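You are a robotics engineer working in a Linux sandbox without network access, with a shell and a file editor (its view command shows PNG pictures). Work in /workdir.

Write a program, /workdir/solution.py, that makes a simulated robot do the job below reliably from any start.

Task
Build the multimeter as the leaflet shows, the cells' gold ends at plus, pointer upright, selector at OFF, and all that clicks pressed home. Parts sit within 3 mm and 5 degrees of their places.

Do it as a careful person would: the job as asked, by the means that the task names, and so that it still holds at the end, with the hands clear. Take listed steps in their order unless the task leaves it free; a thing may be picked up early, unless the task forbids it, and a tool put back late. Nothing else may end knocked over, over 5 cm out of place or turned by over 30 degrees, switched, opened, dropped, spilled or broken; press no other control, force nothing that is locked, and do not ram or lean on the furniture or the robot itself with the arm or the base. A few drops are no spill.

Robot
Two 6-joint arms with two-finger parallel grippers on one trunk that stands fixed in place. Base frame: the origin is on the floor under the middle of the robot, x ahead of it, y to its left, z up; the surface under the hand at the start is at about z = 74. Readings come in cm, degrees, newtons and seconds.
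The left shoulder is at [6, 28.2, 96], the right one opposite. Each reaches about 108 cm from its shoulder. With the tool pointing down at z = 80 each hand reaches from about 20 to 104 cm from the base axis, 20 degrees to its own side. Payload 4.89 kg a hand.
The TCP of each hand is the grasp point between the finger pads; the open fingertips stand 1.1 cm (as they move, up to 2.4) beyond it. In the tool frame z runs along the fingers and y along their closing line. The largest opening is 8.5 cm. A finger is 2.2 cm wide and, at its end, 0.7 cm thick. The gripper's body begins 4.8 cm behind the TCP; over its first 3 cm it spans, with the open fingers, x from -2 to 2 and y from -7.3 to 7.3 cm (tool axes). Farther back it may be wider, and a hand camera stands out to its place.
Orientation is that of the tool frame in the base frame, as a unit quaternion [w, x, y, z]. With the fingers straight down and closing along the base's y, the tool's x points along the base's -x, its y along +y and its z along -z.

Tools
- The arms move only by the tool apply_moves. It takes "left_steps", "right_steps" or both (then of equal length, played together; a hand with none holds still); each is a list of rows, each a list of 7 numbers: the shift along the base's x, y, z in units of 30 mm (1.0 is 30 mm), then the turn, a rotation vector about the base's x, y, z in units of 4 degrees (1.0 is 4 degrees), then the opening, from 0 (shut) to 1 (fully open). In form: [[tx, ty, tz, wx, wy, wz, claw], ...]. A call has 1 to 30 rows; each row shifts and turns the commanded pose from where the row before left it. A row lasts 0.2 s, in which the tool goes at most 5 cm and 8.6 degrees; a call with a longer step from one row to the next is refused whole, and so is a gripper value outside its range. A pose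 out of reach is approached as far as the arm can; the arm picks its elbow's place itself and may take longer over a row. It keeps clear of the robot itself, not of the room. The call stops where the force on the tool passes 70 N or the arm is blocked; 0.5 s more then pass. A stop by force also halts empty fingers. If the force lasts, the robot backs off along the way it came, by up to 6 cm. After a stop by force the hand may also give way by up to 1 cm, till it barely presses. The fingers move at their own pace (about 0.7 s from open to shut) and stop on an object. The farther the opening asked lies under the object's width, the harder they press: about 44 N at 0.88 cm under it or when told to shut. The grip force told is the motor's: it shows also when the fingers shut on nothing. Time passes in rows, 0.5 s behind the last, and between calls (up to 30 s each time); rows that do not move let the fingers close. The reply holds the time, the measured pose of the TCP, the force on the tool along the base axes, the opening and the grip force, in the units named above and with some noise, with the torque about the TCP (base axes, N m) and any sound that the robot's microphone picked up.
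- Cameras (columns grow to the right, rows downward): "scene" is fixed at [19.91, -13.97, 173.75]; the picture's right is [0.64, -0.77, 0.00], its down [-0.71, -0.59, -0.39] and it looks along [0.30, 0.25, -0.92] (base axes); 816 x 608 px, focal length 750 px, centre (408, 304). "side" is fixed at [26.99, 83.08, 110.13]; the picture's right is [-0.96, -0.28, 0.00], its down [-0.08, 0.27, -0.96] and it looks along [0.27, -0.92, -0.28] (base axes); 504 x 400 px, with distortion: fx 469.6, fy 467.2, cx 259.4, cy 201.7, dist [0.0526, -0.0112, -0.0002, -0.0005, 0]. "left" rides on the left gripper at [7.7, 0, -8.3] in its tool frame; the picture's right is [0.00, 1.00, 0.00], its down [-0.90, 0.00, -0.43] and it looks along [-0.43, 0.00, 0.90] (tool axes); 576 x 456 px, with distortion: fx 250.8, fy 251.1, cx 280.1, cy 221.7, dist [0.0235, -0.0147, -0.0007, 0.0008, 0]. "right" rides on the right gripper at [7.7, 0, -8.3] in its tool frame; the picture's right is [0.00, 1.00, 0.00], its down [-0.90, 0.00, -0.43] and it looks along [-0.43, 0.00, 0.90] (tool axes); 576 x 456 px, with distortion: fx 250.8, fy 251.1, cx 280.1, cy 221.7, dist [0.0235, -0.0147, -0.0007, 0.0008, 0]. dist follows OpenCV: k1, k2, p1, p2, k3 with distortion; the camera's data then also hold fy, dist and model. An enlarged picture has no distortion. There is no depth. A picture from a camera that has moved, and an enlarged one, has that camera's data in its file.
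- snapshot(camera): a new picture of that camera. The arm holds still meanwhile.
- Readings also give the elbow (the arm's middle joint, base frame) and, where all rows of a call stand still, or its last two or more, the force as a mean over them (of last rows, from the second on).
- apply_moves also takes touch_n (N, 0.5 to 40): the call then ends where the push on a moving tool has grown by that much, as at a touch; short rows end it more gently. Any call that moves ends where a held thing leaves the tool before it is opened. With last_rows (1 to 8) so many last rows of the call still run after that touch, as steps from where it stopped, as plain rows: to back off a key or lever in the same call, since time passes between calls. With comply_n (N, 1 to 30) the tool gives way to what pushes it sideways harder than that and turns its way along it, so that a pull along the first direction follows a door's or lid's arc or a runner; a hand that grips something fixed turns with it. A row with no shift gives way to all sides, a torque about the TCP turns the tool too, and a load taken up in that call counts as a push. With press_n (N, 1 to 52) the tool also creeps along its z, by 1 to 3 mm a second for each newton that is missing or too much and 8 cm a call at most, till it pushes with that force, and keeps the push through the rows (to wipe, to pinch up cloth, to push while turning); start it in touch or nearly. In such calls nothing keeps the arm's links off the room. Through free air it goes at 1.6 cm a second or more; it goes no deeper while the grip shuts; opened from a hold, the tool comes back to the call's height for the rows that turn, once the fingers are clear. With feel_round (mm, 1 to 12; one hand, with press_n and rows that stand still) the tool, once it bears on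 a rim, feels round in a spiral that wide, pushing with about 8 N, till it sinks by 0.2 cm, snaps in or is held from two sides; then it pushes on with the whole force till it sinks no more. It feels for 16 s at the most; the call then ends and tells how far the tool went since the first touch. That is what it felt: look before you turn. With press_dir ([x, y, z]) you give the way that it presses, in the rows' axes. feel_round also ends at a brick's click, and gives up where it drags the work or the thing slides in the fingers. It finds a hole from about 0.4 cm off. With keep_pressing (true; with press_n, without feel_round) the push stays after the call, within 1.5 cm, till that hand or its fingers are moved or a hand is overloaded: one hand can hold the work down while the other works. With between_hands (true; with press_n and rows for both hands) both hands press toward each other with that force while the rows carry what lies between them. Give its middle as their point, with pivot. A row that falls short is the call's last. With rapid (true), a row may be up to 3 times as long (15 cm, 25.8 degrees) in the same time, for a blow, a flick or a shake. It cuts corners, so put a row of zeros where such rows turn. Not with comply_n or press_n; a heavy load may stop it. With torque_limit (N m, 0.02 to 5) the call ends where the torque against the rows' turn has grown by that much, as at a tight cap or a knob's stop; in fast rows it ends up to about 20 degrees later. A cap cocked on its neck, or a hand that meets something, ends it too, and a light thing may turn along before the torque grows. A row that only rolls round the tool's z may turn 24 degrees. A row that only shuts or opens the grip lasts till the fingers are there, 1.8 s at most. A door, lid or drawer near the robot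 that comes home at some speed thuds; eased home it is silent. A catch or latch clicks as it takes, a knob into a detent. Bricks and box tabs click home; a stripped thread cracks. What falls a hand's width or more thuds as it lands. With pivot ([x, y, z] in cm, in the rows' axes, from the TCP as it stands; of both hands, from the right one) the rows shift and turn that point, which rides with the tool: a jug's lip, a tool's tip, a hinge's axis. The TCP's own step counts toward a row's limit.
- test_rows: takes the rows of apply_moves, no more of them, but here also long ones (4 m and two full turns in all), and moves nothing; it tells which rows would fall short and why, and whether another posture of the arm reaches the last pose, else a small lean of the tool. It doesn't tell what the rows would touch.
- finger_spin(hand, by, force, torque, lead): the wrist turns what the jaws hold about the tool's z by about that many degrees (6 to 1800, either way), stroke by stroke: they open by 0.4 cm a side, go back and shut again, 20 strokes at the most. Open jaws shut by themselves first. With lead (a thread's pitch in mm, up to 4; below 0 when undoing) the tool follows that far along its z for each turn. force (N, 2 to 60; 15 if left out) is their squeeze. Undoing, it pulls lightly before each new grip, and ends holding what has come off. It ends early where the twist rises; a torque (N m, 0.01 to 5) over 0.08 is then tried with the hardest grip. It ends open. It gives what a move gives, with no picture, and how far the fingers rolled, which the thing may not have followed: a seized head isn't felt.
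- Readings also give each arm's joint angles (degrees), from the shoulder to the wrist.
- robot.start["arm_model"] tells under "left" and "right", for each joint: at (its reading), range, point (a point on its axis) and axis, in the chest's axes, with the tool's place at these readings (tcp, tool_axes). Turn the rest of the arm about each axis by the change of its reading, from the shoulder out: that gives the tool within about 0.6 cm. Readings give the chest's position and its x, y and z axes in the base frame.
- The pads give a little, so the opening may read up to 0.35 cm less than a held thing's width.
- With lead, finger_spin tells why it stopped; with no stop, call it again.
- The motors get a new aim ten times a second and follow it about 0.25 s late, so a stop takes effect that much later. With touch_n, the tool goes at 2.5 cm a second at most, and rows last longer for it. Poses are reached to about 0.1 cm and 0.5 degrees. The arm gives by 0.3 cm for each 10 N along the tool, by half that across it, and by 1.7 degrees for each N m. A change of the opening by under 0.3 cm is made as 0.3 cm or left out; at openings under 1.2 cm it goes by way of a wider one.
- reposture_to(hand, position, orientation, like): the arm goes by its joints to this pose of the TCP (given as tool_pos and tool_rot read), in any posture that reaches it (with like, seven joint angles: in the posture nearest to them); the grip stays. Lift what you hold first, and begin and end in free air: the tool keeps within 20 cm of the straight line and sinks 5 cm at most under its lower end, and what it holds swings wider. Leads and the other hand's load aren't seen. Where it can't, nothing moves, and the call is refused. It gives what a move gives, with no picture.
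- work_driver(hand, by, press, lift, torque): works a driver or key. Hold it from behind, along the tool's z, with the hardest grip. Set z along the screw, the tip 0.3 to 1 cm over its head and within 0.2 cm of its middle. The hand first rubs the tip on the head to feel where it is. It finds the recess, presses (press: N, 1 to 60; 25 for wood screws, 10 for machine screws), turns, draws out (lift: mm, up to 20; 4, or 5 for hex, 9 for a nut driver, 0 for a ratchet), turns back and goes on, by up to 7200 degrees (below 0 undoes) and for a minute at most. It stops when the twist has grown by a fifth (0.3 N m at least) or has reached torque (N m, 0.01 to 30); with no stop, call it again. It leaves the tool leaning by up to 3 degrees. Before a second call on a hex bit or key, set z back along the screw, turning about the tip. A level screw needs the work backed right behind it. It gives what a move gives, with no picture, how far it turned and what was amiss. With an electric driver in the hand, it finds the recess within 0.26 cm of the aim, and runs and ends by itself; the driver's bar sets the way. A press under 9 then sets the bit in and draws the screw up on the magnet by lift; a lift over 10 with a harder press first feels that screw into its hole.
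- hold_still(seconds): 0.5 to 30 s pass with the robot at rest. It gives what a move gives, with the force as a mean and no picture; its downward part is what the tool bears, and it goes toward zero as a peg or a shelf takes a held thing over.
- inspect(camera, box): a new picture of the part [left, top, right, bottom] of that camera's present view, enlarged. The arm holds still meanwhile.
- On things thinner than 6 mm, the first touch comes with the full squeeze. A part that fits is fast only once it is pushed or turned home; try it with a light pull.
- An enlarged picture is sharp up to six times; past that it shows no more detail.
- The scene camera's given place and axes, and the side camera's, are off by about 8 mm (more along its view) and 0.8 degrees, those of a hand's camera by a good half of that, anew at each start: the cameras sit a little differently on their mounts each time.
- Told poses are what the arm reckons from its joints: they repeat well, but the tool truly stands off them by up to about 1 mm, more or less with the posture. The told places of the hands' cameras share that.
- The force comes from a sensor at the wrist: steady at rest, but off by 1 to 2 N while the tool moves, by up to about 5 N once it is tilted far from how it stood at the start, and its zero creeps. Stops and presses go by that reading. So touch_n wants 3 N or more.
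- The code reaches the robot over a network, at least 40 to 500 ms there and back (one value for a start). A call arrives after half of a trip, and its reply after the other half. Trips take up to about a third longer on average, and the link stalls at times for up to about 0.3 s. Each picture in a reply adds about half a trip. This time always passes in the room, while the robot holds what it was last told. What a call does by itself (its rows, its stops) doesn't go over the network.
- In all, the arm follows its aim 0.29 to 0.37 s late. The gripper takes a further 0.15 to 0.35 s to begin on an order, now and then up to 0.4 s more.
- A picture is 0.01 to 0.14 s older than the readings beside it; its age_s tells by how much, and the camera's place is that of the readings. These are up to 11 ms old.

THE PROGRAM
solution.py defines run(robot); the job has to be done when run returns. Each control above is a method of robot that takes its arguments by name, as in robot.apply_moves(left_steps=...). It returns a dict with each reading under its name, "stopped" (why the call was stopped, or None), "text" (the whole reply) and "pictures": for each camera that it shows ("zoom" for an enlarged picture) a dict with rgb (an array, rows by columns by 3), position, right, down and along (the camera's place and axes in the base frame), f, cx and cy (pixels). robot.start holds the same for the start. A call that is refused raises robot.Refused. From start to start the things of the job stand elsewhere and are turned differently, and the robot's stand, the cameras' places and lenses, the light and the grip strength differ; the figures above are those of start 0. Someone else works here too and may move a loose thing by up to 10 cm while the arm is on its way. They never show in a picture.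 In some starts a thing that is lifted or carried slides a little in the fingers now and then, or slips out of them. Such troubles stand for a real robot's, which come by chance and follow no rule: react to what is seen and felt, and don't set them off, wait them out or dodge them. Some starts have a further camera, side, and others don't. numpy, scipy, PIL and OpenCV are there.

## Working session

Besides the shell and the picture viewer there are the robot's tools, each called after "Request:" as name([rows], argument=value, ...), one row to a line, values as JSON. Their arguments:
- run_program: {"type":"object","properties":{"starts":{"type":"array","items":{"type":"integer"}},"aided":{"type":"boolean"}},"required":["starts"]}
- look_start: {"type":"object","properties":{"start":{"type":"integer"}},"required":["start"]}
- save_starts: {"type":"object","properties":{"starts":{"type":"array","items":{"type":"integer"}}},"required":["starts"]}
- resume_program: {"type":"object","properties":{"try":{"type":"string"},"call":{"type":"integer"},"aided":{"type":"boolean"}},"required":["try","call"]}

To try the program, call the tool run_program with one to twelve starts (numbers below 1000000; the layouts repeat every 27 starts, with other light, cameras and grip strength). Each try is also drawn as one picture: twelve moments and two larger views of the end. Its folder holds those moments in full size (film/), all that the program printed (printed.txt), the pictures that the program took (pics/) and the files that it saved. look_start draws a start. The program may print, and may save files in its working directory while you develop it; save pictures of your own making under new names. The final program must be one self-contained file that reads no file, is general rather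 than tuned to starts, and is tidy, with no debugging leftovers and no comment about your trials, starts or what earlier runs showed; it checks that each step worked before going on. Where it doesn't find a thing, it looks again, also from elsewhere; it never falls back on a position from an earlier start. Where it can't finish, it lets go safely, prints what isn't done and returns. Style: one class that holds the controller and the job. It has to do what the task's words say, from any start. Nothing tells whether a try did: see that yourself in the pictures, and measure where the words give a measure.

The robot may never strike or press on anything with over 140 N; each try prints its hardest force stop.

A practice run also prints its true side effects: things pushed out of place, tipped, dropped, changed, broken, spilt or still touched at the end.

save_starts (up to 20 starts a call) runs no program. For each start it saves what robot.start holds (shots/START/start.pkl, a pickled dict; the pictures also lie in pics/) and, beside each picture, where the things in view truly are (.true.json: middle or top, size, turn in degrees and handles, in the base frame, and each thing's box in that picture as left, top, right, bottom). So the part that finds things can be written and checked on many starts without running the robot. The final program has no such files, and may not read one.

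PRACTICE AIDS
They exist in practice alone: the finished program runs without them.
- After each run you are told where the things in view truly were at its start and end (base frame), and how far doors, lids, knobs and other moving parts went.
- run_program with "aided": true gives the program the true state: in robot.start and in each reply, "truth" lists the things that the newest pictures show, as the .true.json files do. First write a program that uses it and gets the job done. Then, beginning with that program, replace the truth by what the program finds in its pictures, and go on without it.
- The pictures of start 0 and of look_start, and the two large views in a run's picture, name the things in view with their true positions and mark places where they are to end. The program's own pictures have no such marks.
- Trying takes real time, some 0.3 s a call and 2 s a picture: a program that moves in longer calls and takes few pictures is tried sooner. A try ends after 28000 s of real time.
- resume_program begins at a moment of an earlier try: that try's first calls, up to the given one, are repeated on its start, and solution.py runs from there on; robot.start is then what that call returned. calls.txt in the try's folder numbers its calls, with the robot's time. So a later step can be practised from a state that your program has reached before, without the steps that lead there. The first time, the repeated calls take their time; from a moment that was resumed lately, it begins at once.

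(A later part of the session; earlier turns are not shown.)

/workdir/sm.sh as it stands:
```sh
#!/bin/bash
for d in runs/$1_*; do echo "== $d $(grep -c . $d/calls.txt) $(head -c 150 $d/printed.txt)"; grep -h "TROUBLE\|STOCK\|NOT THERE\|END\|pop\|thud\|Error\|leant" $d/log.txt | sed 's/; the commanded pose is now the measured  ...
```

```bash
cd /workdir; cat src/d_find.py; cat st.py lib.py ed.py build.sh
```

```text
# ---------------------------------------------------------------- finding things by colour and shape

# Per tone: log brightness, log red/green and log blue/green relative to the mat, then their spreads.
COLOURS = np.array([
    [-0.22, 0.00, 0.00, 0.33, 0.028, 0.036], [-0.45, -0.21, 0.01, 0.38, 0.036, 0.040],
    [-0.40, 0.13, -0.13, 0.42, 0.045, 0.060], [-0.90, 1.00, 0.05, 0.55, 0.260, 0.130],
    [-0.48, -0.62, 0.78, 0.50, 0.200, 0.200], [-0.05, 0.15, -0.90, 0.55, 0.100, 0.330],
    [-0.50, 0.60, -0.45, 0.45, 0.170, 0.150], [-0.27, -0.75, -0.22, 0.45, 0.200, 0.110],
    [0.38, -0.06, 0.14, 0.24, 0.040, 0.055], [0.00, -0.07, 0.14, 0.45, 0.040, 0.055],
    [-0.30, -0.07, 0.15, 0.36, 0.035, 0.050], [-0.40, -0.10, 0.11, 0.33, 0.035, 0.045],
    [-0.75, -0.11, 0.08, 0.34, 0.035, 0.055], [-1.15, -0.06, 0.13, 0.38, 0.050, 0.090]], 'f4')
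LEANING = [turn(Y, a) @ Z for a in (32, 90, 148)]
FACES = [Z, -Z, X, Y, -Y]
# Per kind: the directions in the part that may point up, and after how many degrees of yaw it looks the same.
RESTS = dict(
    case=[(Z, 360)], board=[(Z, 360)], scale=[(Z, 360)], panel=[(Z, 360)], cover=[(Z, 180)], window=[(Z, 180)],
    battery=[(Z, 180), (Y, 180), (X, 180)],
    first_cell=[(turn(Y, a) @ Z, 360) for a in (68, 90, 112)] + [(Z, 1), (-Z, 1)],
    fuse=[(X, 180), (turn(Y, 70) @ Z, 360)],
    movement=[(up, 360) for up in FACES],
    selector=[(Z, 360), (-Z, 180)] + [(turn(axis, a) @ Z, 360) for axis in (X, Y) for a in (-32, 32)] + [(X, 360)],
    rotor=[(Z, 1), (turn(Y, 35) @ Z, 360), (X, 180)],
    trimmer=[(Z, 90)] + [(turn(Y, a) @ Z, 360) for a in (30, 62, 90, 115)],
    pointer=[(Z, 360), (-Z, 360)] + [(turn(axis, a) @ Z, 360) for axis in (X, Y) for a in (-28, 28)]
    + [(unit(s * X + 0.2 * Y), 360) for s in PAIR],
    wheel=[(Z, 1), (-Z, 1)] + [(up, 360) for up in LEANING], buzzer=[(Z, 1), (-Z, 1)] + [(up, 360) for up in LEANING],
    red_jack=[(-Z, 1)] + [(turn(Y, a) @ Z, 360) for a in (60, 90, 120)])
RESTS.update(black_jack=RESTS['red_jack'], second_cell=RESTS['first_cell'])
# Parts are told apart within these groups, the large ones first.
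LOOKALIKES = (('case',), ('board',), ('scale',), ('panel', 'cover', 'window'), ('battery',), ('first_cell',),
              ('second_cell',), ('selector', 'movement', 'rotor'), ('trimmer',), ('wheel',),
              ('red_jack', 'pointer'), ('black_jack', 'buzzer'), ('fuse',))


def colour_features(colours):
    logs = np.log(colours + 4.0)
    return np.stack([logs[..., 1], logs[..., 0] - logs[..., 1], logs[..., 2] - logs[..., 1]], -1)


def mat_colour(view, tint):
    """The features of the lit mat in this view, given the mat's tint in this camera."""
    features = colour_features(view.image[::4, ::4].reshape(-1, 3))
    for tone, gain in ((MAT, 0), (TABLE, 0.25)):
        alike = np.linalg.norm(features[:, 1:] - tint - COLOURS[tone, 1:3], axis=1) < 0.05
        if alike.mean() > 0.03:
            return np.r_[np.percentile(features[alike, 0], 70) + gain, tint]
    return np.r_[np.percentile(features[:, 0], 90), tint]


def evidence(view, spots):
    """For each spot how well its colour suits each tone (-1 to 1), and how unlike the bench it is (0 to 1)."""
    features = colour_features(sample(view.image, spots)) - view.white.astype('f4')
    noise = 1 + 0.5 * np.clip(-features[..., :1] - 0.5, 0, 1.5) * np.array([0, 1, 1], 'f4')
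    distance = np.linalg.norm((features[..., None, :] - COLOURS[:, :3]) / COLOURS[:, 3:] / noise[..., None, :], axis=-1)
    ground = distance[..., :RED].min(-1)
    return np.clip((np.minimum(ground, 3.8)[..., None] - distance) / 1.2, -1, 1), np.clip((ground - 2) / 1.5, 0, 1)


def level_grid(pose, xs, ys, z):
    return carry(pose, np.stack([*np.meshgrid(xs, ys), np.full((len(ys), len(xs)), z)], -1))


def first_hits(solids, eye, rays):
    """The distance and the tone of what each ray meets first; tone -1 where it meets nothing."""
    flat = rays.reshape(-1, 3)
    aim, sight = unit(unit(flat).mean(0)), solids.centre - eye
    size = np.degrees(np.arcsin(np.minimum(np.linalg.norm(solids.half, axis=1) / np.linalg.norm(sight, axis=1), 1)))
    solids = chosen(solids, angle_between(sight, aim) - size < angle_between(flat, aim).max())
    if not len(solids.half):
        return np.full(rays.shape[:-1], np.inf), np.full(rays.shape[:-1], -1)
    found = depths(solids, eye, flat)
    distance = found.min(0)
    return distance.reshape(rays.shape[:-1]), np.where(distance < np.inf, solids.tone[found.argmin(0)], -1).reshape(rays.shape[:-1])


def find_mat(views):
    """The bench's pose, from the mat: a redder rectangle on the green table."""
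    xs, ys = np.arange(10, 100, 0.5), np.arange(-60, 60, 0.5)
    ground = level_grid(np.eye(4), xs, ys, 74.9)
    total, count = np.zeros(ground.shape[:2] + (3,)), np.zeros(ground.shape[:2] + (1,))
    for view in views:
        spots = pixels(view, ground)
        shown = within(view, spots) & (first_hits(view.hand, view.pose[:3, 3], ground - view.pose[:3, 3])[1] < 0)
        features = colour_features(sample(view.image, spots))
        total += (features - np.median(features[shown], 0)) * shown[..., None]
        count += shown[..., None]
    redness = np.clip(total / np.maximum(count, 1), -0.15, 0.15)[..., 1].astype('f4')
    local = np.stack(np.meshgrid(*[np.arange(-40, 40.1, 0.5)] * 2), -1)
    best = None
    for yaw in np.arange(-114, -65, 1.5):
        x, y = np.moveaxis(local @ turn(Z, yaw)[:2, :2], -1, 0)
        border = np.maximum(np.abs(x) - 33, np.abs(y + 3) - 16.5)
        merit = cv2.filter2D(redness, -1, (-np.sign(border) * (np.abs(border) < 2.2)).astype('f4'), borderType=cv2.BORDER_CONSTANT)
        if best is None or merit.max() > best[0]:
            best = merit.max(), frame(ground.reshape(-1, 3)[merit.argmax()], turn(Z, yaw))
    return best[1]


def find_leaflet(views, bench):
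    """The pose of the leaflet's lower edge: where the table turns white behind the mat."""
    xs, best = np.arange(-25, 31, 0.5), None
    for yaw, y in itertools.product(np.arange(-8, 8.1, 1), np.arange(14, 24, 0.25)):
        foot = bench @ frame((0, y, -0.9), turn(Z, yaw))
        points, merit = level_grid(foot, xs, (-1.2, -0.4, 0.4), 0), 0
        for view in views:
            spots = pixels(view, points)
            light = np.log(sample(view.image, spots).min(-1) + 10)
            merit += np.clip(light[2] - light[:2].max(0), 0, 0.5)[within(view, spots).all(0)].sum()
        if best is None or merit > best[0]:
            best = merit, foot
    return best[1]


def mat_tint(views, bench):
    points = level_grid(bench, np.arange(-31, 31, 0.5), np.arange(-18, 12, 0.5), 0).reshape(-1, 1, 3)
    found = np.concatenate([colour_features(sample(v.image, pixels(v, points)))[within(v, pixels(v, points))] for v in views])
    tints = found[found[:, 0] > np.percentile(found[:, 0], 40), 1:]
    tint = np.median(tints, 0)
    for _ in range(3):
        tint = tints[np.linalg.norm(tints - tint, axis=1) < 0.06].mean(0)
    return tint


def colour_maps(view, points, known):
    """Evidence on a grid of points. Where known solids show, only vivid colours that aren't theirs
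    count for another thing."""
    eye, spots = view.pose[:3, 3], pixels(view, points)
    suits, strange = evidence(view, spots)
    distance, tone = first_hits(joined([known, view.hand]), eye, points - eye)
    theirs = cv2.dilate((tone[..., None] == np.arange(RED, len(COLOURS))).astype('u1'), np.ones((3, 3), 'u1')) > 0
    taken, explained = theirs.any(-1), np.where(theirs, suits[..., RED:], -1).max(-1, keepdims=True)
    moot = taken[..., None] & (suits > -0.4) & ((suits < explained + 0.5) | (np.arange(len(COLOURS)) > WHITE))
    return Record(suits=np.where(moot, -0.4, suits), moot=moot, strange=strange * ~taken, taken=taken,
                  shown=within(view, spots), distance=distance, rays=points - eye, eye=eye)


def seen_from_above(views, bench, known, height, step):
    """The views merged on a level grid: how well each point suits each tone, and whether something
    unknown lies there. The floor beyond the table's edge and thin slivers are left out."""
    ys = np.arange(-26, 20, step)
    points = level_grid(bench, np.arange(-43, 43, step), ys, height)
    total, weight = np.zeros(points.shape[:2] + (len(COLOURS) + 1,), 'f4'), np.zeros(points.shape[:2], 'f4')
    for view in views:
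        rows, columns = np.nonzero(within(view, pixels(view, points)))
        if len(rows):
            part = np.s_[rows.min():rows.max() + 1, columns.min():columns.max() + 1]
            maps = colour_maps(view, points[part], known)
            vivid = maps.taken * np.maximum(maps.suits[..., RED:].max(-1), 0)
            share = maps.shown * unit(maps.rays)[..., 2] ** 12 * view.focal
            total[part] += share[..., None] * np.dstack([np.maximum(maps.suits, 0), np.maximum(maps.strange, vivid)])
            weight[part] += share
    total /= np.maximum(weight, 1e-6)[..., None]
    floor = (((total[..., -1] > 0.3) | (weight == 0)) & (ys < -19.5)[:, None]).astype('u1')
    floor = cv2.morphologyEx(floor, cv2.MORPH_OPEN, np.ones((1, int(14 / step)), 'u1'))
    total[cv2.dilate(floor, np.ones((5, 3), 'u1')) > 0] = 0
    strange = cv2.morphologyEx(np.ascontiguousarray(total[..., -1]), cv2.MORPH_OPEN, np.ones((2, 2), 'u1'))
    return Record(points=points, suits=total[..., :-1] * (strange > 0.1)[..., None], strange=strange)


def unexplained(views, bench, known):
    """Posts that stand for whatever the views show besides the known solids."""
    above = seen_from_above(views, bench, known, 0.6, 0.4)
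    spots = above.points[::2, ::2][above.strange[::2, ::2] > 0.5]
    return stack([rod(BLACK, 1.0, (z - 1.5, z + 1.5), (x, y)) for x, y, z in [(0, 0, 0), *spots]])


def likely_places(models, views, bench, known):
    """The points on and around the mat where most of these parts' colours gather."""
    first = next(iter(models))
    step, shy = (0.2, 0.6) if models[first].radius < 4 else (0.5, 0.4)
    height = dict(board=1.6, scale=1.5, panel=3.4, cover=3.4, window=3.4).get(first, 0.6)
    above, places = seen_from_above(views, bench, known, height, step), []
    for kind, model in models.items():
        suits = 0.6 * above.suits[..., model.bulk.tone] + 0.4 * above.suits[..., np.unique(model.solids.tone)].max(-1)
        inner = 0.8 * np.sqrt(np.prod(np.sort(np.ptp(model.skin, axis=0))[1:]) / np.pi) * (0.6 if kind == 'pointer' else 1)
        reach = int((model.radius + 1) / step) + 1
        radius = step * np.hypot(*np.mgrid[-reach:reach + 1, -reach:reach + 1])
        core, ring = (radius < inner).astype('f4'), (np.abs(radius - model.radius - 0.6) < 0.4).astype('f4')
        merit = cv2.filter2D(suits, -1, core / core.sum()) - shy * cv2.filter2D(above.strange, -1, ring / ring.sum())
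        for _ in range(len(models) + 2):
            row, column = np.unravel_index(merit.argmax(), merit.shape)
            if merit[row, column] > 0.06 and all(np.linalg.norm(above.points[row, column] - p) > 0.6 * model.radius for p in places):
                places.append(above.points[row, column])
            cv2.circle(merit, (int(column), int(row)), int(max(model.radius, 1.5) / step), -1, -1)
    return places


def facing_grid(view, point, half, step):
    """A square grid through the point that faces the camera."""
    line = np.arange(-int(half / step), int(half / step) + 1) * step
    axes = swing(view.pose[:3, 2], unit(point - view.pose[:3, 3])) @ view.pose[:3, :3]
    return level_grid(frame(point, axes), line, line, 0)


def grid_step(model):
    return np.clip(model.radius / 22, 0.07, 0.3)


def surround(tones, step):
    cover = (tones >= 0).astype('u1')
    near, far = (cv2.dilate(cover, cv2.getStructuringElement(cv2.MORPH_ELLIPSE, (2 * n + 1,) * 2))
                 for n in (1, 2 + int(0.25 / step)))
    return far > near


def colour_match(model, pose, views, known):
    """How well the pictures' colours bear out this pose: 1 at best, below 0 if they speak against it."""
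    total = weight = 0
    step, middle = grid_step(model), carry(pose, model.middle)
    for view in views:
        if within(view, pixels(view, middle), -0.5 * view.focal * model.radius / np.linalg.norm(middle - view.pose[:3, 3])):
            maps = colour_maps(view, facing_grid(view, middle, model.radius + 0.5, step), known)
            distance, tones = first_hits(placed(model.solids, pose), maps.eye, maps.rays)
            inside = (tones >= 0) & maps.shown & (distance < maps.distance + 0.02)
            ring = surround(tones, step) & maps.shown
            if inside.sum() > 0.3 * (tones >= 0).sum() and ring.any():
                suits = np.take_along_axis(maps.suits + 0.6 * maps.moot, np.maximum(tones, 0)[..., None], 2)[..., 0]
                share = inside.sum() * view.focal / np.linalg.norm(middle - maps.eye)
                rarity = np.bincount(tones[inside])[tones[inside]] ** -0.4
                total += share * (np.average(suits[inside], weights=rarity) - 1.5 * maps.strange[ring].mean())
                weight += share
    return total / weight if weight else -1.0


def resting(model, pose, known):
    """The pose lowered or raised till the model lies on the known solids. Walls beside it don't count."""
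    skin, middle = carry(pose, model.skin[::1 + len(model.skin) // 1500]), carry(pose, model.middle)
    eye = middle + 900 * Z
    rays = skin + 0.2 * unit((middle - skin) * (1, 1, 0)) - eye
    floors = eye[2] + depths(nearby(known, middle, model.radius + 6), eye, rays) * rays[:, 2]
    lifts = (floors - skin[:, 2])[floors < middle[2] + 0.9]
    return shifted(pose, np.clip(lifts.max(initial=-9), -6, 3) * Z)


def lying_flat(model, pose, known):
    """The pose with the part's nearest face or flank turned down onto what is under it."""
    nearest = pose[:3, np.argmax(np.abs(pose[2, :3]))]
    rolls = model.bulk.round and abs(pose[2, 2]) < 0.7
    spin = swing(pose[:3, 2], unit(pose[:3, 2] * (1, 1, 0))) if rolls else swing(nearest * np.sign(nearest[2]), Z)
    return resting(model, turned(pose, spin, carry(pose, model.middle)), known)


def guesses(model, rests, point, view, known, slack):
    """Three poses near the point whose pictures would best resemble this view."""
    step = grid_step(model)
    margin = int(slack / step) + 1
    points = facing_grid(view, point, model.radius + 0.5 + margin * step, step)
    maps = colour_maps(view, points, known)
    suits, strange = np.where(maps.shown[..., None], maps.suits, 0), maps.strange * maps.shown
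    rays, found = maps.rays[margin:-margin, margin:-margin], []
    for up, period in rests:
        for yaw in np.arange(0, period, 6 if model.radius > 4 else 12 if model.radius > 1.6 and up[2] > 0.99 else 18):
            axes = turn(Z, yaw) @ swing(up, Z)
            pose = frame(point - axes @ model.middle, axes)
            tones = first_hits(placed(model.solids, pose), maps.eye, rays)[1]
            merit = -0.7 * cv2.matchTemplate(strange, surround(tones, step).astype('f4'), cv2.TM_CCORR)
            for tone in np.unique(tones[tones >= 0]):
                merit += cv2.matchTemplate(suits[..., tone], (tones == tone).astype('f4'), cv2.TM_CCORR)
            row, column = np.unravel_index(merit.argmax(), merit.shape)
            middle = points[row + len(rays) // 2, column + len(rays) // 2]
            found.append((merit.max(), shifted(pose, middle - point)))
    poses = []
    for _, pose in sorted(found, key=lambda guess: -guess[0]):
        if len(poses) < 3 and all(np.linalg.norm(rotation_vector(pose[:3, :3] @ p[:3, :3].T)) > 25 for p in poses):
            poses.append(pose)
    return poses


def on_ground(model, pose, eye, known):
    """The pose moved along the line of sight till the model lies on the known solids."""
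    sight = carry(pose, model.middle) - eye
    for _ in range(2):
        pose = shifted(pose, sight / sight[2] * (resting(model, pose, known)[2, 3] - pose[2, 3]))
    return pose


def rate(model, pose, views, known, flat=False):
    """Fits a pose to the views and rates it by colours and edges."""
    large = model.radius > 4
    give = ((0.5, 0.5, 0.02), (0.1, 0.1, 20)) if flat else ((0.5, 0.5, 0.15), (3, 3, 10)) if large else ((0.35, 0.35, 0.2), 20)
    fit = body(model, pose, give)
    adjust([fit], [rig(views)], (0.5,) * large + (0.3, 0.2) + FINE[:-1], nearby(known, middle_of(fit), model.radius + 6))
    fit.flat, fit.merit = flat, 0.5 * colour_match(model, fit.pose, views, known) + 0.5 * fit.match
    return fit


def settle(fit, views, known):
    """The fit made again with the part lying flat, unless it plainly leans."""
    flat = rate(fit.model, lying_flat(fit.model, fit.pose, known), views, known, True)
    return flat if flat.merit > fit.merit - 0.1 else fit


def right_way_round(fit, views, known):
    """Tries the part turned over and turned round, and keeps the way that shows most of its edges."""
    fits, about = [fit], carry(fit.pose, fit.model.bulk.centre)
    for axis in fit.pose[:3, :3].T[2 * (fit.model.radius > 4):]:
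        pose = turned(fit.pose, turn(axis, 180), about)
        fits.append(rate(fit.model, resting(fit.model, pose, known) if fit.flat else pose, views, known, fit.flat))
    best = max(other.merit for other in fits)
    return max(fits, key=lambda other: (other.merit > best - 0.08, other.count * (other.match - 0.45)))


def recognise(model, rests, point, views, known, slack=0.5):
    """The best fit of a part near the point, with the views that show the place best, or None."""
    views = [v for v in views if within(v, pixels(v, point), -60 * (model.radius > 4))]
    if not views:
        return None

    def worth(view):
        maps = colour_maps(view, facing_grid(view, point, model.radius, model.radius / 4), known)
        clear = maps.shown & (maps.distance > 1 - 1.2 / np.linalg.norm(point - maps.eye))
        return clear.mean() ** 3 * unit(point - maps.eye)[2] ** 2 * np.sqrt(view.focal / np.linalg.norm(point - maps.eye))

    views = sorted(views, key=worth, reverse=True)[:4]
    poses = guesses(model, rests, point, views[0], known, slack + 0.45 * model.radius)
    fits = [rate(model, on_ground(model, pose, views[0].pose[:3, 3], known), views, known) for pose in poses]
    return Record(**vars(max(fits, key=lambda fit: fit.merit)), views=views)


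def lettering(case, views):
    """How much white lettering the views show where a case with this pose has its batteries."""
    points, marks = level_grid(case, np.arange(-3.6, 3.6, 0.08), np.arange(-7.6, -3.9, 0.08), 0.4), 0
    for view in views:
        spots = pixels(view, points)
        light = np.log(sample(view.image, spots).min(-1) + 10)[within(view, spots)]
        marks += np.sum(light > np.median(light) + 0.5) if len(light) > 1500 else 0
    return marks


def middle_of(thing):
    return carry(thing.pose, thing.model.middle)


def overlap(one, other):
    return gaps(placed(one.model.solids, one.pose), carry(other.pose, other.model.skin)).min() < -0.3 or (
        np.linalg.norm(middle_of(one) - middle_of(other)) < 0.5 * min(one.model.radius, other.model.radius))


def tell_apart(models, views, bench, known):
    """Finds parts that resemble each other, giving each the place that suits them all best."""
    places, options = likely_places(models, views, bench, known), []
    for kind, model in models.items():
        fits = []
        for point in places:
            if len(models) > 1 or not any(fit.merit > 0.75 for fit in fits):
                fits += filter(None, [recognise(model, RESTS[kind], point, views, known)])
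        options.append([(kind, fit) for fit in fits if fit.merit > 0.33] + [None])
    choices = (dict(filter(None, choice)) for choice in itertools.product(*options))
    choice = next(choice for choice in sorted(choices, key=lambda choice: -sum(fit.merit for fit in choice.values()))
                  if not any(overlap(a, b) for a, b in itertools.combinations(choice.values(), 2)))
    return {kind: right_way_round(settle(fit, fit.views, known), fit.views, known) for kind, fit in choice.items()}
from lib import *
def load(run,n=None):
    s=int(run.split('start')[1]); fs=sorted(glob.glob('runs/%s/state_*.pkl'%run)); f=[x for x in fs if n is None or int(x[-8:-4])<=n][-1]
    start=pickle.load(open('shots/%d/start.pkl'%(s if s<40 else s%27),'rb'))
    m=MeterBuilder(Record(start=start,Refused=KeyError)); vars(m).update(pickle.load(open(f,'rb')))
    m.models['case']=merged([(SHAPES['case'],np.eye(4))]+[(SHAPES[k],m.seated[k] if isinstance(m.seated,dict) else SEATS[k].pose) for k in m.seated]); return m
def unpack(d):
    V=[]
    for v in d['views']:
        v=Record(**v); v.rgb=cv2.imdecode(v.jpg,1)[...,::-1]; v.image=cv2.GaussianBlur(v.rgb.astype('f4'),(0,0),.8); V.append(v)
    return V
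import glob,pickle,json,time,sys
for f in sorted(glob.glob('/workdir/src/[a-f]_*.py')): exec(compile(open(f).read(),f,'exec'))
np.set_printoptions(precision=3,suppress=True,linewidth=170)
from sv import rundir,truth
def mkview(f,mount=np.eye(4)):
    v=pickle.load(open(f,'rb')); told=frame(v['position'],Rotation.from_matrix(np.array([v['right'],v['down'],v['along']]).T).as_matrix())
    tool=frame(*v['tool']); w=v.get('width') or 8.53
    return Record(pose=told@mount,focal=v['f'],centre=np.array([v['cx'],v['cy']]),image=cv2.GaussianBlur(v['rgb'].astype('f4'),(0,0),.8),rgb=v['rgb'],hand=placed(stack(gripper_solids(w)),tool),tool=tool,width=w)
def draw(v,items,gain=1.,im=None,screens=None):
    if im is None: im=np.clip(v.image[...,::-1]*gain,0,255).astype('u1').copy()
    for m,T in items:
        s=outline(m,T,v,screens)
        if len(s.points)<3: continue
        o,d,px=edge_offsets(v,s,.04)
        for k,p in enumerate(pixels(v,s.points)): cv2.circle(im,(int(p[0]*8),int(p[1]*8)),6,(0,0,255) if abs(o[k])>.025+.6*px or d[k]<.1 else (0,255,0),-1,cv2.LINE_AA,3)
    return im
def grid(ims,cols,out='/workdir/v/a.png',size=(576,454)):
    ims=[cv2.resize(i,size,interpolation=cv2.INTER_AREA) for i in ims]; ims+=[ims[0]*0]*(-len(ims)%cols); cv2.imwrite(out,np.vstack([np.hstack(ims[i:i+cols]) for i in range(0,len(ims),cols)]))
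def sub(f,a,b,n=1):
    f=f if '.' in f else __import__('glob').glob('/workdir/src/%s_*.py'%f)[0]
    s=open(f).read(); assert s.count(a)==n,(f,a[:60],s.count(a)); open(f,'w').write(s.replace(a,b))
def method(name,new,f='/workdir/src/f_job.py',indent='    '):
    import re
    f=f if '.' in f else __import__('glob').glob('/workdir/src/%s_*.py'%f)[0]
    s=open(f).read(); m=re.search(r'^%sdef %s\(.*?(?=\n+(?:%s\S|\S)|\n*\Z)'%(indent,name,indent),s,re.S|re.M); assert m,name
    open(f,'w').write(s[:m.start()]+new.strip('\n')+s[m.end():])
def func(f,name,new): method(name,new,f,'')
#!/bin/bash
# build.sh final | build.sh dev [LAST kind] [state.pkl]
cd /workdir; cat src/[a-f]_*.py > solution.py
if [ "$1" != final ]; then cat dev.py >> solution.py; echo "LAST='$2'" >> solution.py
 if [ -n "$3" ]; then python3 -c "import sys;print('RESUME=%r'%open('$3','rb').read())" >> solution.py; else echo "RESUME=None" >> solution.py; fi
 [ -f extra.py ] && cat extra.py >> solution.py
fi
python3 -m py_compile solution.py
```

```bash
cd /workdir; for s in 9 10; do echo == $s; grep -n "passed\|force on the tool pass\|70 N\|stopped" runs/022_start$s/log.txt | cut -c1-260 | head; done; echo; grep -n "leant\|lean" runs/022_start23/log.txt | grep -v plan | cut -c1-300; ls runs/022_start10 | head -20
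```

```text
== 9
3:#26     {'touch_n': 5} l [34.74, -13.16, 77.34] F[-0.7, -0.2, 1.0] w1.23/0.1 ['stopped in row 16 (left hand): TOUCH']
4:#27     {'touch_n': 5} l [34.74, -13.16, 77.34] F[-0.2, -0.2, 0.8] w1.23/0.0 ['stopped in row 5 (left hand): TOUCH']
5:#32     {'touch_n': 5} r [35.87, -26.04, 77.33] F[-0.3, -0.3, 0.8] w1.23/0.1 ['stopped in row 14 (right hand): TOUCH']
6:#33     {'touch_n': 5} r [35.87, -26.04, 77.33] F[-0.4, -0.3, 0.5] w1.23/0.1 ['stopped in row 5 (right hand): TOUCH']
23:#57     {'touch_n': 5} l [36.72, 1.68, 79.0] F[0.3, 0.2, -0.2] w1.41/28.6 ['stopped in row 11 (left hand): TOUCH']
24:#58     {'touch_n': 5} l [36.71, 1.63, 79.0] F[0.8, 0.0, 0.7] w1.41/28.6 ['stopped in row 6 (left hand): TOUCH']
31:#67     {'touch_n': 5} l [36.79, 1.64, 79.52] F[0.6, -0.2, 1.0] w0.0/49.6 ['stopped in row 12 (left hand): TOUCH']
32:#68     {'touch_n': 5} l [36.8, 1.63, 79.51] F[0.3, 0.0, 1.5] w0.0/49.0 ['stopped in row 6 (left hand): TOUCH']
50:#102     {'touch_n': 5} l [36.89, -4.5, 79.14] F[0.7, -0.9, -0.4] w1.43/26.7 ['stopped in row 10 (left hand): TOUCH']
51:#103     {'touch_n': 5} l [36.89, -4.49, 79.12] F[0.9, -1.1, 0.4] w1.43/26.6 ['stopped in row 5 (left hand): TOUCH']
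== 10
3:#26     {'touch_n': 5} l [39.82, 14.71, 77.34] F[0.4, -0.4, 0.7] w1.23/0.1 ['stopped in row 14 (left hand): TOUCH']
4:#27     {'touch_n': 5} l [39.81, 14.71, 77.34] F[0.2, -0.3, 0.5] w1.23/0.0 ['stopped in row 5 (left hand): TOUCH']
5:#32     {'touch_n': 5} r [42.44, -20.27, 77.4] F[0.3, -0.1, -0.2] w1.23/0.1 ['stopped in row 13 (right hand): TOUCH']
6:#33     {'touch_n': 5} r [42.44, -20.27, 77.4] F[0.3, -0.1, 0.3] w1.23/0.0 ['stopped in row 5 (right hand): TOUCH']
19:#60     {'touch_n': 5} l [40.22, 2.34, 79.01] F[0.1, -0.5, -0.1] w1.4/18.4 ['stopped in row 11 (left hand): TOUCH']
20:#61     {'touch_n': 5} l [40.22, 2.33, 79.02] F[-0.4, 0.1, 0.5] w1.4/18.5 ['stopped in row 5 (left hand): TOUCH']
27:#70     {'touch_n': 5} l [40.21, 2.3, 79.52] F[-0.1, -0.4, 1.4] w0.0/35.2 ['stopped in row 12 (left hand): TOUCH']
28:#71     {'touch_n': 5} l [40.19, 2.28, 79.52] F[0.2, -0.3, 0.6] w0.0/34.9 ['stopped in row 5 (left hand): TOUCH']
44:#102     {'touch_n': 5} l [40.3, -3.12, 79.14] F[0.2, -0.4, -0.6] w1.4/18.3 ['stopped in row 9 (left hand): TOUCH']
45:#103     {'touch_n': 5} l [40.3, -3.12, 79.14] F[-0.5, -0.3, 0.9] w1.4/18.6 ['stopped in row 5 (left hand): TOUCH']

414:#769     {'touch_n': 5} r [49.46, -23.47, 77.46] F[0.5, 0.4, 0.5] w2.63/0.0 ['the right forearm leant on something, up to 59 N', 'hardest press of base, trunk or arm so far: 58 N']
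415:#770      r [49.27, -23.48, 78.83] F[1.2, 1.7, -0.2] w1.4/13.4 ['the right forearm leant on something, up to 82 N', 'hardest press of base, trunk or arm so far: 82 N', 'stops so far: 1', 'stopped in row 1 (right hand): the arm was blocked (forearm on something outside)']
0035__survey.pkl
0041_first_cell_close.jpg
0041_first_cell_close.pkl
0044_first_cell_pick.jpg
0044_first_cell_pick.pkl
0055_first_cell_sight.jpg
0055_first_cell_sight.pkl
0058_first_cell_sight.jpg
0058_first_cell_sight.pkl
0066_first_cell_sight.jpg
0066_first_cell_sight.pkl
0078_first_cell_sight.jpg
0078_first_cell_sight.pkl
0086_second_cell_close.jpg
0086_second_cell_close.pkl
0089_second_cell_pick.jpg
0089_second_cell_pick.pkl
0100_second_cell_sight.jpg
0100_second_cell_sight.pkl
0108_second_cell_sight.jpg
```

```bash
cd /workdir; ./sm.sh 022 150 10
```

```text
== runs/022_start0 597 Not done, because no grip was found: pointer, panel, window, cover, red_jack, black_jack, wheel, selector
#540   close pointer moved [ 1.55 -3.72 -1.3 ] tilt 0 merit 0.40 match 0.33  NOT THERE
#552   TROUBLE pointer the fingers did not close on the part ['pick']
#559   close pointer moved [ 1.67 -1.81 -0.12] tilt 0 merit 0.36 match 0.30  NOT THERE
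#565   TROUBLE pointer no grip was found ['plan', 'plan']
#597 END seated 10 t 1031.4
== runs/022_start10 897 
#390   TROUBLE fuse the fingers did not close on the part ['pick']
#397   close fuse moved [-0.36 -0.44 -0.03] tilt 90 merit -0.50 match 0.00  NOT THERE
#897 END seated 18 t 1594.7
== runs/022_start12 1209 Not done, because the part was not found: black_jack, wheel, selector
#135   TROUBLE movement the part is not where it was ['pick']
#142   close movement moved [-1.51 -1.66  0.8 ] tilt 90 merit -0.43 match 0.03  NOT THERE
#272   TROUBLE board (left hand): the held thing left the tool ['press_home', 'follow']
#495   TROUBLE rotor the part is not where it was ['pick']
#554   close pointer moved [ 2.14 -3.85 -1.31] tilt 0 merit 0.34 match 0.25  NOT THERE
#566   TROUBLE pointer the fingers did not close on the part ['pick']
#810   TROUBLE red_jack the part does not go home []
#819   close red_jack moved [ 0.07 -0.02 -0.08] tilt 1 merit 0.45 match 0.98 LEANS NOT THERE
#846   TROUBLE red_jack the part does not go home []
#922   close red_jack moved [ 0.1   0.01 -0.06] tilt 1 merit 0.44 match 0.98 LEANS NOT THERE
== runs/022_start13 880 Not done, because no free way for the right hand: panel, window, cover, red_jack, black_jack, wheel, selector
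#348   TROUBLE buzzer the part is not where it was ['pick']
#355   close buzzer moved [ 0.    0.   -0.21] tilt 180 merit -0.50 match 0.00  NOT THERE
#370   TROUBLE buzzer the part left the fingers ['put_down', 'travel', 'follow']
#657   TROUBLE panel the part does not go in ['insert']
#728   TROUBLE clearing the part left the fingers ['let_go', 'put_down', 'travel']
#737   TROUBLE panel no free way for the right hand ['pick', 'travel']
#793   TROUBLE panel the part does not go in ['insert']
#862   TROUBLE panel the part is not where it should be ['insert', 'align', 'sight']
#880   TROUBLE panel no free way for the right hand ['pick', 'travel']
#880 END seated 11 t 1797.1
== runs/022_start19 1304 Not done, because the part does not go in: wheel, selector
#157   TROUBLE movement the part is not where it was ['pick']
#164   close movement moved [-1.79 -1.8   0.46] tilt 90 merit -0.50 match 0.08  NOT THERE
#170   close movement moved [-3.28 -5.1  -0.  ] tilt 180 merit 0.28 match 0.37  NOT THERE
#184   STOCK [] moved {'rotor': array([-1.2 , -0.14, -0.  ])}
#304   TROUBLE board (left hand): the held thing left the tool ['press_home', 'follow']
#875   TROUBLE wheel the part does not go in ['insert']
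#1304 END seated 16 t 3109.8
== runs/022_start21 169 Not done, because the part is not where it was: second_cell, movement, battery, board, trimmer, buzzer, fuse, rotor, scale, pointer, panel, window, co
#84   close second_cell moved [0.8  0.88 1.04] tilt 90 merit 0.15 match 0.48  NOT THERE
#90   TROUBLE second_cell no grip was found ['plan', 'plan']
#102   TROUBLE second_cell the fingers did not close on the part ['pick']
#167   TROUBLE second_cell the part is not where it was ['pick']
#169 END seated 1 t 346.8
== runs/022_start22 891 
#239   TROUBLE board (left hand): the held thing left the tool ['press_home', 'follow']
#891 END seated 18 t 1951.8
== runs/022_start23 942 
#153   TROUBLE movement the part is not where it was ['pick']
#160   close movement moved [-1.63 -2.95  0.46] tilt 90 merit -0.44 match 0.11  NOT THERE
#432   TROUBLE fuse the part does not go home []
#769     {'touch_n': 5} r [49.46, -23.47, 77.46] F[0.5, 0.4, 0.5] w2.63/0.0 ['the right forearm leant on something, up to 59 N', 'hardest press of bas
#770      r [49.27, -23.48, 78.83] F[1.2, 1.7, -0.2] w1.4/13.4 ['the right forearm leant on something, up to 82 N', 'hardest press of base, trunk or a
#801   TROUBLE black_jack the part does not go home []
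#942 END seated 18 t 1731.2
== runs/022_start3 979 
#85   close second_cell moved [ 0.47  1.38 -0.18] tilt 113 merit 0.38 match 0.53 LEANS NOT THERE
#91   close second_cell moved [3.15 0.78 5.55] tilt 90 merit 0.10 match 0.33  NOT THERE
#105   STOCK [] moved {}
#113   close second_cell moved [0.49 0.09 1.69] tilt 90 merit 0.27 match 0.40  NOT THERE
#127   STOCK [] moved {}
#232   TROUBLE movement (left hand): the held thing left the tool ['press_home', 'follow']
#456   TROUBLE fuse the part left the fingers ['insert', 'travel', 'follow']
#519   TROUBLE rotor the part left the fingers ['insert', 'travel', 'follow']
#526   close rotor moved [-1.05 -1.19 -0.09] tilt 90 merit -0.36 match 0.09  NOT THERE
#834   TROUBLE black_jack no free way for the left hand ['insert', 'travel']
== runs/022_start4 909 
#131   TROUBLE movement no free way for the right hand ['pick', 'travel']
#281   TROUBLE board (left hand): the held thing left the tool ['press_home', 'follow']
#320   TROUBLE trimmer the fingers did not close on the part ['pick']
#909 END seated 18 t 1754.1
== runs/022_start8 970 Not done, because the part was not found: window, cover, red_jack, black_jack, wheel, selector
#180   TROUBLE movement (left hand): the held thing left the tool ['press_home', 'follow']
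#303   TROUBLE trimmer something is in the way of the fingers ['pick']
#569   TROUBLE panel the part left the fingers ['insert', 'travel', 'follow']
#631   TROUBLE window the part left the fingers ['insert', 'travel', 'follow']
#638   close window moved [ 0.38 -1.65 -0.81] tilt 0 merit 0.38 match 0.36  NOT THERE
#644   close window moved [ 0.37 -1.63 -0.81] tilt 0 merit 0.40 match 0.37  NOT THERE
#658   STOCK [] moved {}
#666   close window moved [ 0.35  0.86 -0.01] tilt 0 merit 0.41 match 0.38  NOT THERE
#680   STOCK [] moved {}
#688   close window moved [ 0.32  0.82 -0.01] tilt 0 merit 0.40 match 0.37  NOT THERE
== runs/022_start9 1097 
#267   TROUBLE board (left hand): the held thing left the tool ['press_home', 'follow']
#310   TROUBLE trimmer the fingers did not close on the part ['pick']
#331   TROUBLE trimmer no free way for the right hand ['pick', 'travel']
#845   TROUBLE black_jack the fingers did not close on the part ['pick']
#854   close black_jack moved [-1.91  0.6  -0.1 ] tilt 90 merit -0.15 match 0.26  NOT THERE
#904   close wheel moved [ 0.09 -0.21 -0.  ] tilt 90 merit 0.29 match 0.49  NOT THERE
#910   close wheel moved [ 0.09 -0.22 -0.1 ] tilt 90 merit 0.44 match 0.58  NOT THERE
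#924   STOCK [] moved {}
#932   close wheel moved [ 0.1  -0.23 -0.  ] tilt 90 merit 0.36 match 0.52  NOT THERE
#946   STOCK [] moved {'selector': array([-0.13,  0.04,  2.12])}
```

```bash
cd /workdir; ls runs/022_start10 | grep -v "pkl\|jpg"; for s in 9 10; do echo == $s; grep -n "hardest\|stops so far" runs/022_start$s/log.txt | cut -c1-300 | head -5; cat runs/022_start$s/printed.txt; done; ls runs/022_start10/film | head -30; head -5 runs/022_start10/calls.txt
```

```text
calls.txt
film
film.png
log.txt
pics
printed.txt
solution.py
== 9
167:#310      r [22.42, -20.51, 77.04] F[0.2, 0.0, 0.2] w0.2/0.2 ['stops so far: 1, the hardest at 70 N', 'stopped in row 1 (right hand): the force on the tool passed its limit at 70 N (the readings are from after the stop)']
169:#311      r [22.38, -20.53, 81.03] F[-0.2, -0.3, -0.4] w0.2/0.1 ['stops so far: 1, the hardest at 70 N']
171:#313      r [29.17, -31.51, 86.51] F[-0.8, 0.2, 0.0] w8.51/0.1 ['stops so far: 1, the hardest at 70 N']
172:#316      r [29.13, -19.44, 86.52] F[-0.3, -1.0, 0.0] w8.51/0.1 ['stops so far: 1, the hardest at 70 N']
176:#319      r [23.21, -20.51, 79.33] F[0.0, -0.2, 0.5] w1.21/0.2 ['stops so far: 1, the hardest at 70 N']
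== 10
213:#390      r [39.44, -20.96, 77.57] F[0.1, -0.6, 0.2] w2.76/0.0 ['stops so far: 1, the hardest at 145 N', 'stopped in row 1 (right hand): the force on the tool passed its limit at 145 N (the readings are from after the stop)']
215:#391      r [39.49, -20.95, 81.6] F[0.6, 0.0, 0.0] w2.76/0.0 ['stops so far: 1, the hardest at 145 N']
217:#393      r [47.12, -33.11, 86.93] F[-0.3, -0.3, -0.3] w8.52/0.1 ['stops so far: 1, the hardest at 145 N']
218:#396      r [47.06, -21.01, 87.01] F[1.1, -0.4, -0.1] w8.52/0.1 ['stops so far: 1, the hardest at 145 N']
220:#399      r [47.15, -33.06, 87.03] F[0.8, 0.0, -0.2] w8.52/0.0 ['stops so far: 1, the hardest at 145 N']
00_0s.png
01_50s.png
02_124s.png
03_200s.png
04_280s.png
05_388s.png
06_536s.png
07_738s.png
08_958s.png
09_1183s.png
10_1385s.png
11_1595s.png
1 2.5 s apply_moves
2 4.5 s apply_moves
3 4.6 s inspect
4 4.9 s inspect
5 6.8 s apply_moves
```

```bash
cd /workdir; sed -n 203,216p runs/022_start10/log.txt | cut -c1-260; echo; sed -n 156,182p runs/022_start9/log.txt | cut -c1-220; ls runs/022_start10/03[89]*jpg runs/022_start9/03[01]*jpg
```

```text
#374      r [46.21, 2.69, 83.09] F[0.4, -0.1, 0.2] w4.97/0.0 
#376   fit sight [[-0.12 -0.06  0.04] [-0. -0.  0.] m0.93 n1082] [[-0.04 -0.09 -0.11] [-0.1 -2.2 -0. ] m0.93 n83] off seat [ 0.06 -0.    0.03] [-0.1 -2.2 -0. ]
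#376   truth buzzer err [-0.11  0.16  0.14] tilt 2 vs 0 in case [-2.9  -0.89  2.09]
#376 ===== fuse t 684.0 cpu 99
#384   close fuse moved [ 0.   -0.11  0.  ] tilt 90 merit 0.64 match 0.58  
#384   truth fuse err [0.01 0.11 0.06] tilt 90 vs 0 in case [20.71 -8.32  0.19]
#384   plan S0.9 right lean 0/0 gap 0.22/0.08 w3.16 tip [-0.15 -0.01  0.  ]
#387   fit pick [[-0.03  0.03 -0.  ] [-0.   0.  -1.4] m0.89 n109]
#387   fit pick [[-0.01  0.02  0.03] [ 0.  -0.  -1.6] m0.71 n336]
#389     {'touch_n': 5} r [39.48, -20.97, 77.57] F[0.6, -0.8, 0.2] w4.36/0.2 
#390      r [39.44, -20.96, 77.57] F[0.1, -0.6, 0.2] w2.76/0.0 ['stops so far: 1, the hardest at 145 N', 'stopped in row 1 (right hand): the force on the tool passed its limit at 145 N (the readings are from after the stop)']
#390   TROUBLE fuse the fingers did not close on the part ['pick']
#391      r [39.49, -20.95, 81.6] F[0.6, 0.0, 0.0] w2.76/0.0 ['stops so far: 1, the hardest at 145 N']
#391 ===== fuse t 710.9 cpu 101

#293      r [43.76, -0.69, 83.09] F[-0.7, -0.3, -0.5] w4.99/0.1 
#295   fit sight [[0.07 0.01 0.02] [-0.  0. -0.] m0.80 n1665] [[ 0.11  0.01 -0.01] [-0.1  0.1  0. ] m0.92 n1354] off seat [ 0.    0.01 -0.01] [-0.1 -0.  -0.1]
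#295   truth board err [-0.03 -0.17  0.  ] tilt 0 vs 0 in case [-0.17  0.04  2.84]
#295 ===== trimmer t 529.9 cpu 87
#298      l [37.92, 38.05, 104.97] F[-0.5, -0.2, 0.1] w8.51/0.0 
#304   close trimmer moved [-0.01  0.09 -0.  ] tilt 90 merit 0.85 match 0.93  
#304   truth trimmer err [-0.04 -0.02  0.04] tilt 90 vs 90 in case [ 17.84 -22.74  -0.27]
#304   plan R2.8 right lean 25/66 gap 0.06/0.77 w0.60 tip [0.06 0.14 2.52]
#307   fit pick [[-0.08 -0.11  0.02] [ 0.1 -0.  -0. ] m0.90 n75]
#307   fit pick [[-0.02  0.    0.09] [0.1 0.  0.1] m0.84 n259]
#309     {'touch_n': 5} r [22.43, -20.47, 76.88] F[-0.1, -0.4, 0.9] w1.21/0.0 
#310      r [22.42, -20.51, 77.04] F[0.2, 0.0, 0.2] w0.2/0.2 ['stops so far: 1, the hardest at 70 N', 'stopped in row 1 (right hand): the force on the tool passed its limit at 70 N (the readings are from after the stop)'
#310   TROUBLE trimmer the fingers did not close on the part ['pick']
#311      r [22.38, -20.53, 81.03] F[-0.2, -0.3, -0.4] w0.2/0.1 ['stops so far: 1, the hardest at 70 N']
#311 ===== trimmer t 573.4 cpu 101
#313      r [29.17, -31.51, 86.51] F[-0.8, 0.2, 0.0] w8.51/0.1 ['stops so far: 1, the hardest at 70 N']
#316      r [29.13, -19.44, 86.52] F[-0.3, -1.0, 0.0] w8.51/0.1 ['stops so far: 1, the hardest at 70 N']
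#317   close trimmer moved [-0.33  0.59 -0.09] tilt 90 merit 0.80 match 0.93  
#317   truth trimmer err [-0.06 -0.01  0.04] tilt 90 vs 90 in case [ 17.23 -23.03  -0.27]
#317   plan R3.2 right lean 25/66 gap 0.06/0.25 w0.60 tip [0.06 0.14 2.93]
#319      r [23.21, -20.51, 79.33] F[0.0, -0.2, 0.5] w1.21/0.2 ['stops so far: 1, the hardest at 70 N']
#320   fit pick [[-0.08 -0.12  0.02] [ 0.1 -0.   0.2] m0.81 n74]
#320   fit pick [[-0.01  0.    0.09] [ 0.1  0.1 -0.2] m0.78 n261]
#321      r [23.29, -20.33, 79.33] F[0.0, -0.5, 0.1] w1.21/0.1 ['stops so far: 1, the hardest at 70 N']
#322     {'touch_n': 5} r [22.0, -20.35, 76.89] F[0.2, -0.1, 0.5] w1.21/0.0 ['stops so far: 1, the hardest at 70 N']
#323      r [22.0, -20.35, 76.89] F[-0.1, -0.5, 0.4] w0.24/0.1 ['stops so far: 1, the hardest at 70 N']
#323   TROUBLE trimmer the fingers did not close on the part ['pick']
runs/022_start10/0384_fuse_close.jpg
runs/022_start10/0387_fuse_pick.jpg
runs/022_start10/0397_fuse_close.jpg
runs/022_start9/0304_trimmer_close.jpg
runs/022_start9/0307_trimmer_pick.jpg
runs/022_start9/0317_trimmer_close.jpg
```

```bash
cd /workdir; python3 -c "
import cv2,numpy as np
a=[cv2.imread('runs/022_start10/'+f) for f in ['0384_fuse_close.jpg','0387_fuse_pick.jpg','0397_fuse_close.jpg']]
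b=[cv2.imread('runs/022_start9/'+f) for f in ['0307_trimmer_pick.jpg']]
cv2.imwrite('v/a.png',np.vstack([np.hstack([a[0],a[1]]),np.hstack([a[2],b[0]])]))"; sed -n 217,232p runs/022_start10/log.txt | cut -c1-200; sed -n 182,200p runs/022_start9/log.txt | cut -c1-200
```

```text
#393      r [47.12, -33.11, 86.93] F[-0.3, -0.3, -0.3] w8.52/0.1 ['stops so far: 1, the hardest at 145 N']
#396      r [47.06, -21.01, 87.01] F[1.1, -0.4, -0.1] w8.52/0.1 ['stops so far: 1, the hardest at 145 N']
#397   close fuse moved [-0.36 -0.44 -0.03] tilt 90 merit -0.50 match 0.00  NOT THERE
#399      r [47.15, -33.06, 87.03] F[0.8, 0.0, -0.2] w8.52/0.0 ['stops so far: 1, the hardest at 145 N']
#402      r [47.08, -21.07, 86.99] F[0.1, -0.6, -0.4] w8.52/0.1 ['stops so far: 1, the hardest at 145 N']
#403   close fuse moved [-4.17 -1.27 -0.03] tilt 90 merit 0.69 match 0.58  
#403   truth fuse err [-0.05  0.15  0.06] tilt 90 vs 175 in case [ 21.9  -12.45   0.19]
#403   plan S1.3 right lean 0/0 gap 0.23/0.08 w3.16 tip [-0.28 -0.08  0.  ]
#405      r [35.54, -22.23, 79.57] F[0.8, -0.2, 0.7] w4.04/0.0 ['stops so far: 1, the hardest at 145 N']
#406   fit pick [[ 0.06  0.05 -0.  ] [ 0.  -0.   1.9] m0.82 n108]
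#406   fit pick [[0.06 0.01 0.06] [ 0.  -0.   1.5] m0.66 n341]
#407      r [35.51, -22.24, 79.62] F[0.8, -0.3, 0.7] w4.04/0.0 ['stops so far: 1, the hardest at 145 N']
#408     {'touch_n': 5} r [35.52, -22.34, 77.58] F[0.1, -1.0, 1.4] w4.04/0.2 ['stops so far: 1, the hardest at 145 N']
#409      r [35.5, -22.34, 77.53] F[0.9, -0.5, 0.4] w3.2/21.5 ['stops so far: 1, the hardest at 145 N']
#410      r [35.52, -22.31, 79.55] F[0.7, -0.4, -0.7] w3.2/21.4 ['stops so far: 1, the hardest at 145 N']
#412      r [48.5, 3.24, 81.95] F[0.4, 0.1, 0.3] w3.2/21.7 ['stops so far: 1, the hardest at 145 N']
#323   TROUBLE trimmer the fingers did not close on the part ['pick']
#324      r [21.99, -20.39, 80.86] F[-0.1, -0.5, 0.1] w0.24/0.1 ['stops so far: 1, the hardest at 70 N']
#324 ===== trimmer t 608.9 cpu 116
#326      r [28.92, -30.9, 86.51] F[-1.0, 0.2, -0.3] w8.51/0.0 ['stops so far: 1, the hardest at 70 N']
#329      r [28.72, -18.92, 86.53] F[-0.2, -0.4, -0.5] w8.51/0.0 ['stops so far: 1, the hardest at 70 N']
#330   close trimmer moved [-0.13  0.27 -0.08] tilt 90 merit 0.78 match 0.95  
#330   truth trimmer err [ 0.01 -0.03  0.04] tilt 90 vs 90 in case [ 16.92 -23.22  -0.27]
#330   plan R3.2 right lean 20/5 gap 0.30/1.10 w1.40 tip [-0.26  0.    0.56]
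#331     test right hand would fall short: (row 8: the arm would meet the robot's body; short by 1.5 cm and 0.0 degrees; no clear posture reaches the last pose from
#331   TROUBLE trimmer no free way for the right hand ['pick', 'travel']
#332      r [28.84, -18.94, 90.56] F[-0.4, -0.3, -0.2] w2.6/0.0 ['stops so far: 1, the hardest at 70 N']
#332 ===== trimmer t 635.5 cpu 133
#334      r [28.67, -30.56, 86.42] F[-0.5, -0.5, 0.2] w8.51/0.0 ['stops so far: 1, the hardest at 70 N']
#337      r [28.68, -18.65, 86.42] F[-0.7, 0.0, -0.4] w8.51/0.0 ['stops so far: 1, the hardest at 70 N']
#338   close trimmer moved [-0. -0.  0.] tilt 90 merit 0.79 match 0.95  
#338   truth trimmer err [ 0.   -0.03  0.04] tilt 90 vs 90 in case [ 16.92 -23.22  -0.27]
#338   plan R3.3 right lean 20/5 gap 0.29/1.09 w1.40 tip [-0.26  0.    0.56]
#339     test right hand would fall short: (row 13: the arm would meet the robot's body; short by 1.6 cm and 0.0 degrees; no clear posture reaches the last pose fro
#339   TROUBLE trimmer no free way for the right hand ['pick', 'travel']
```

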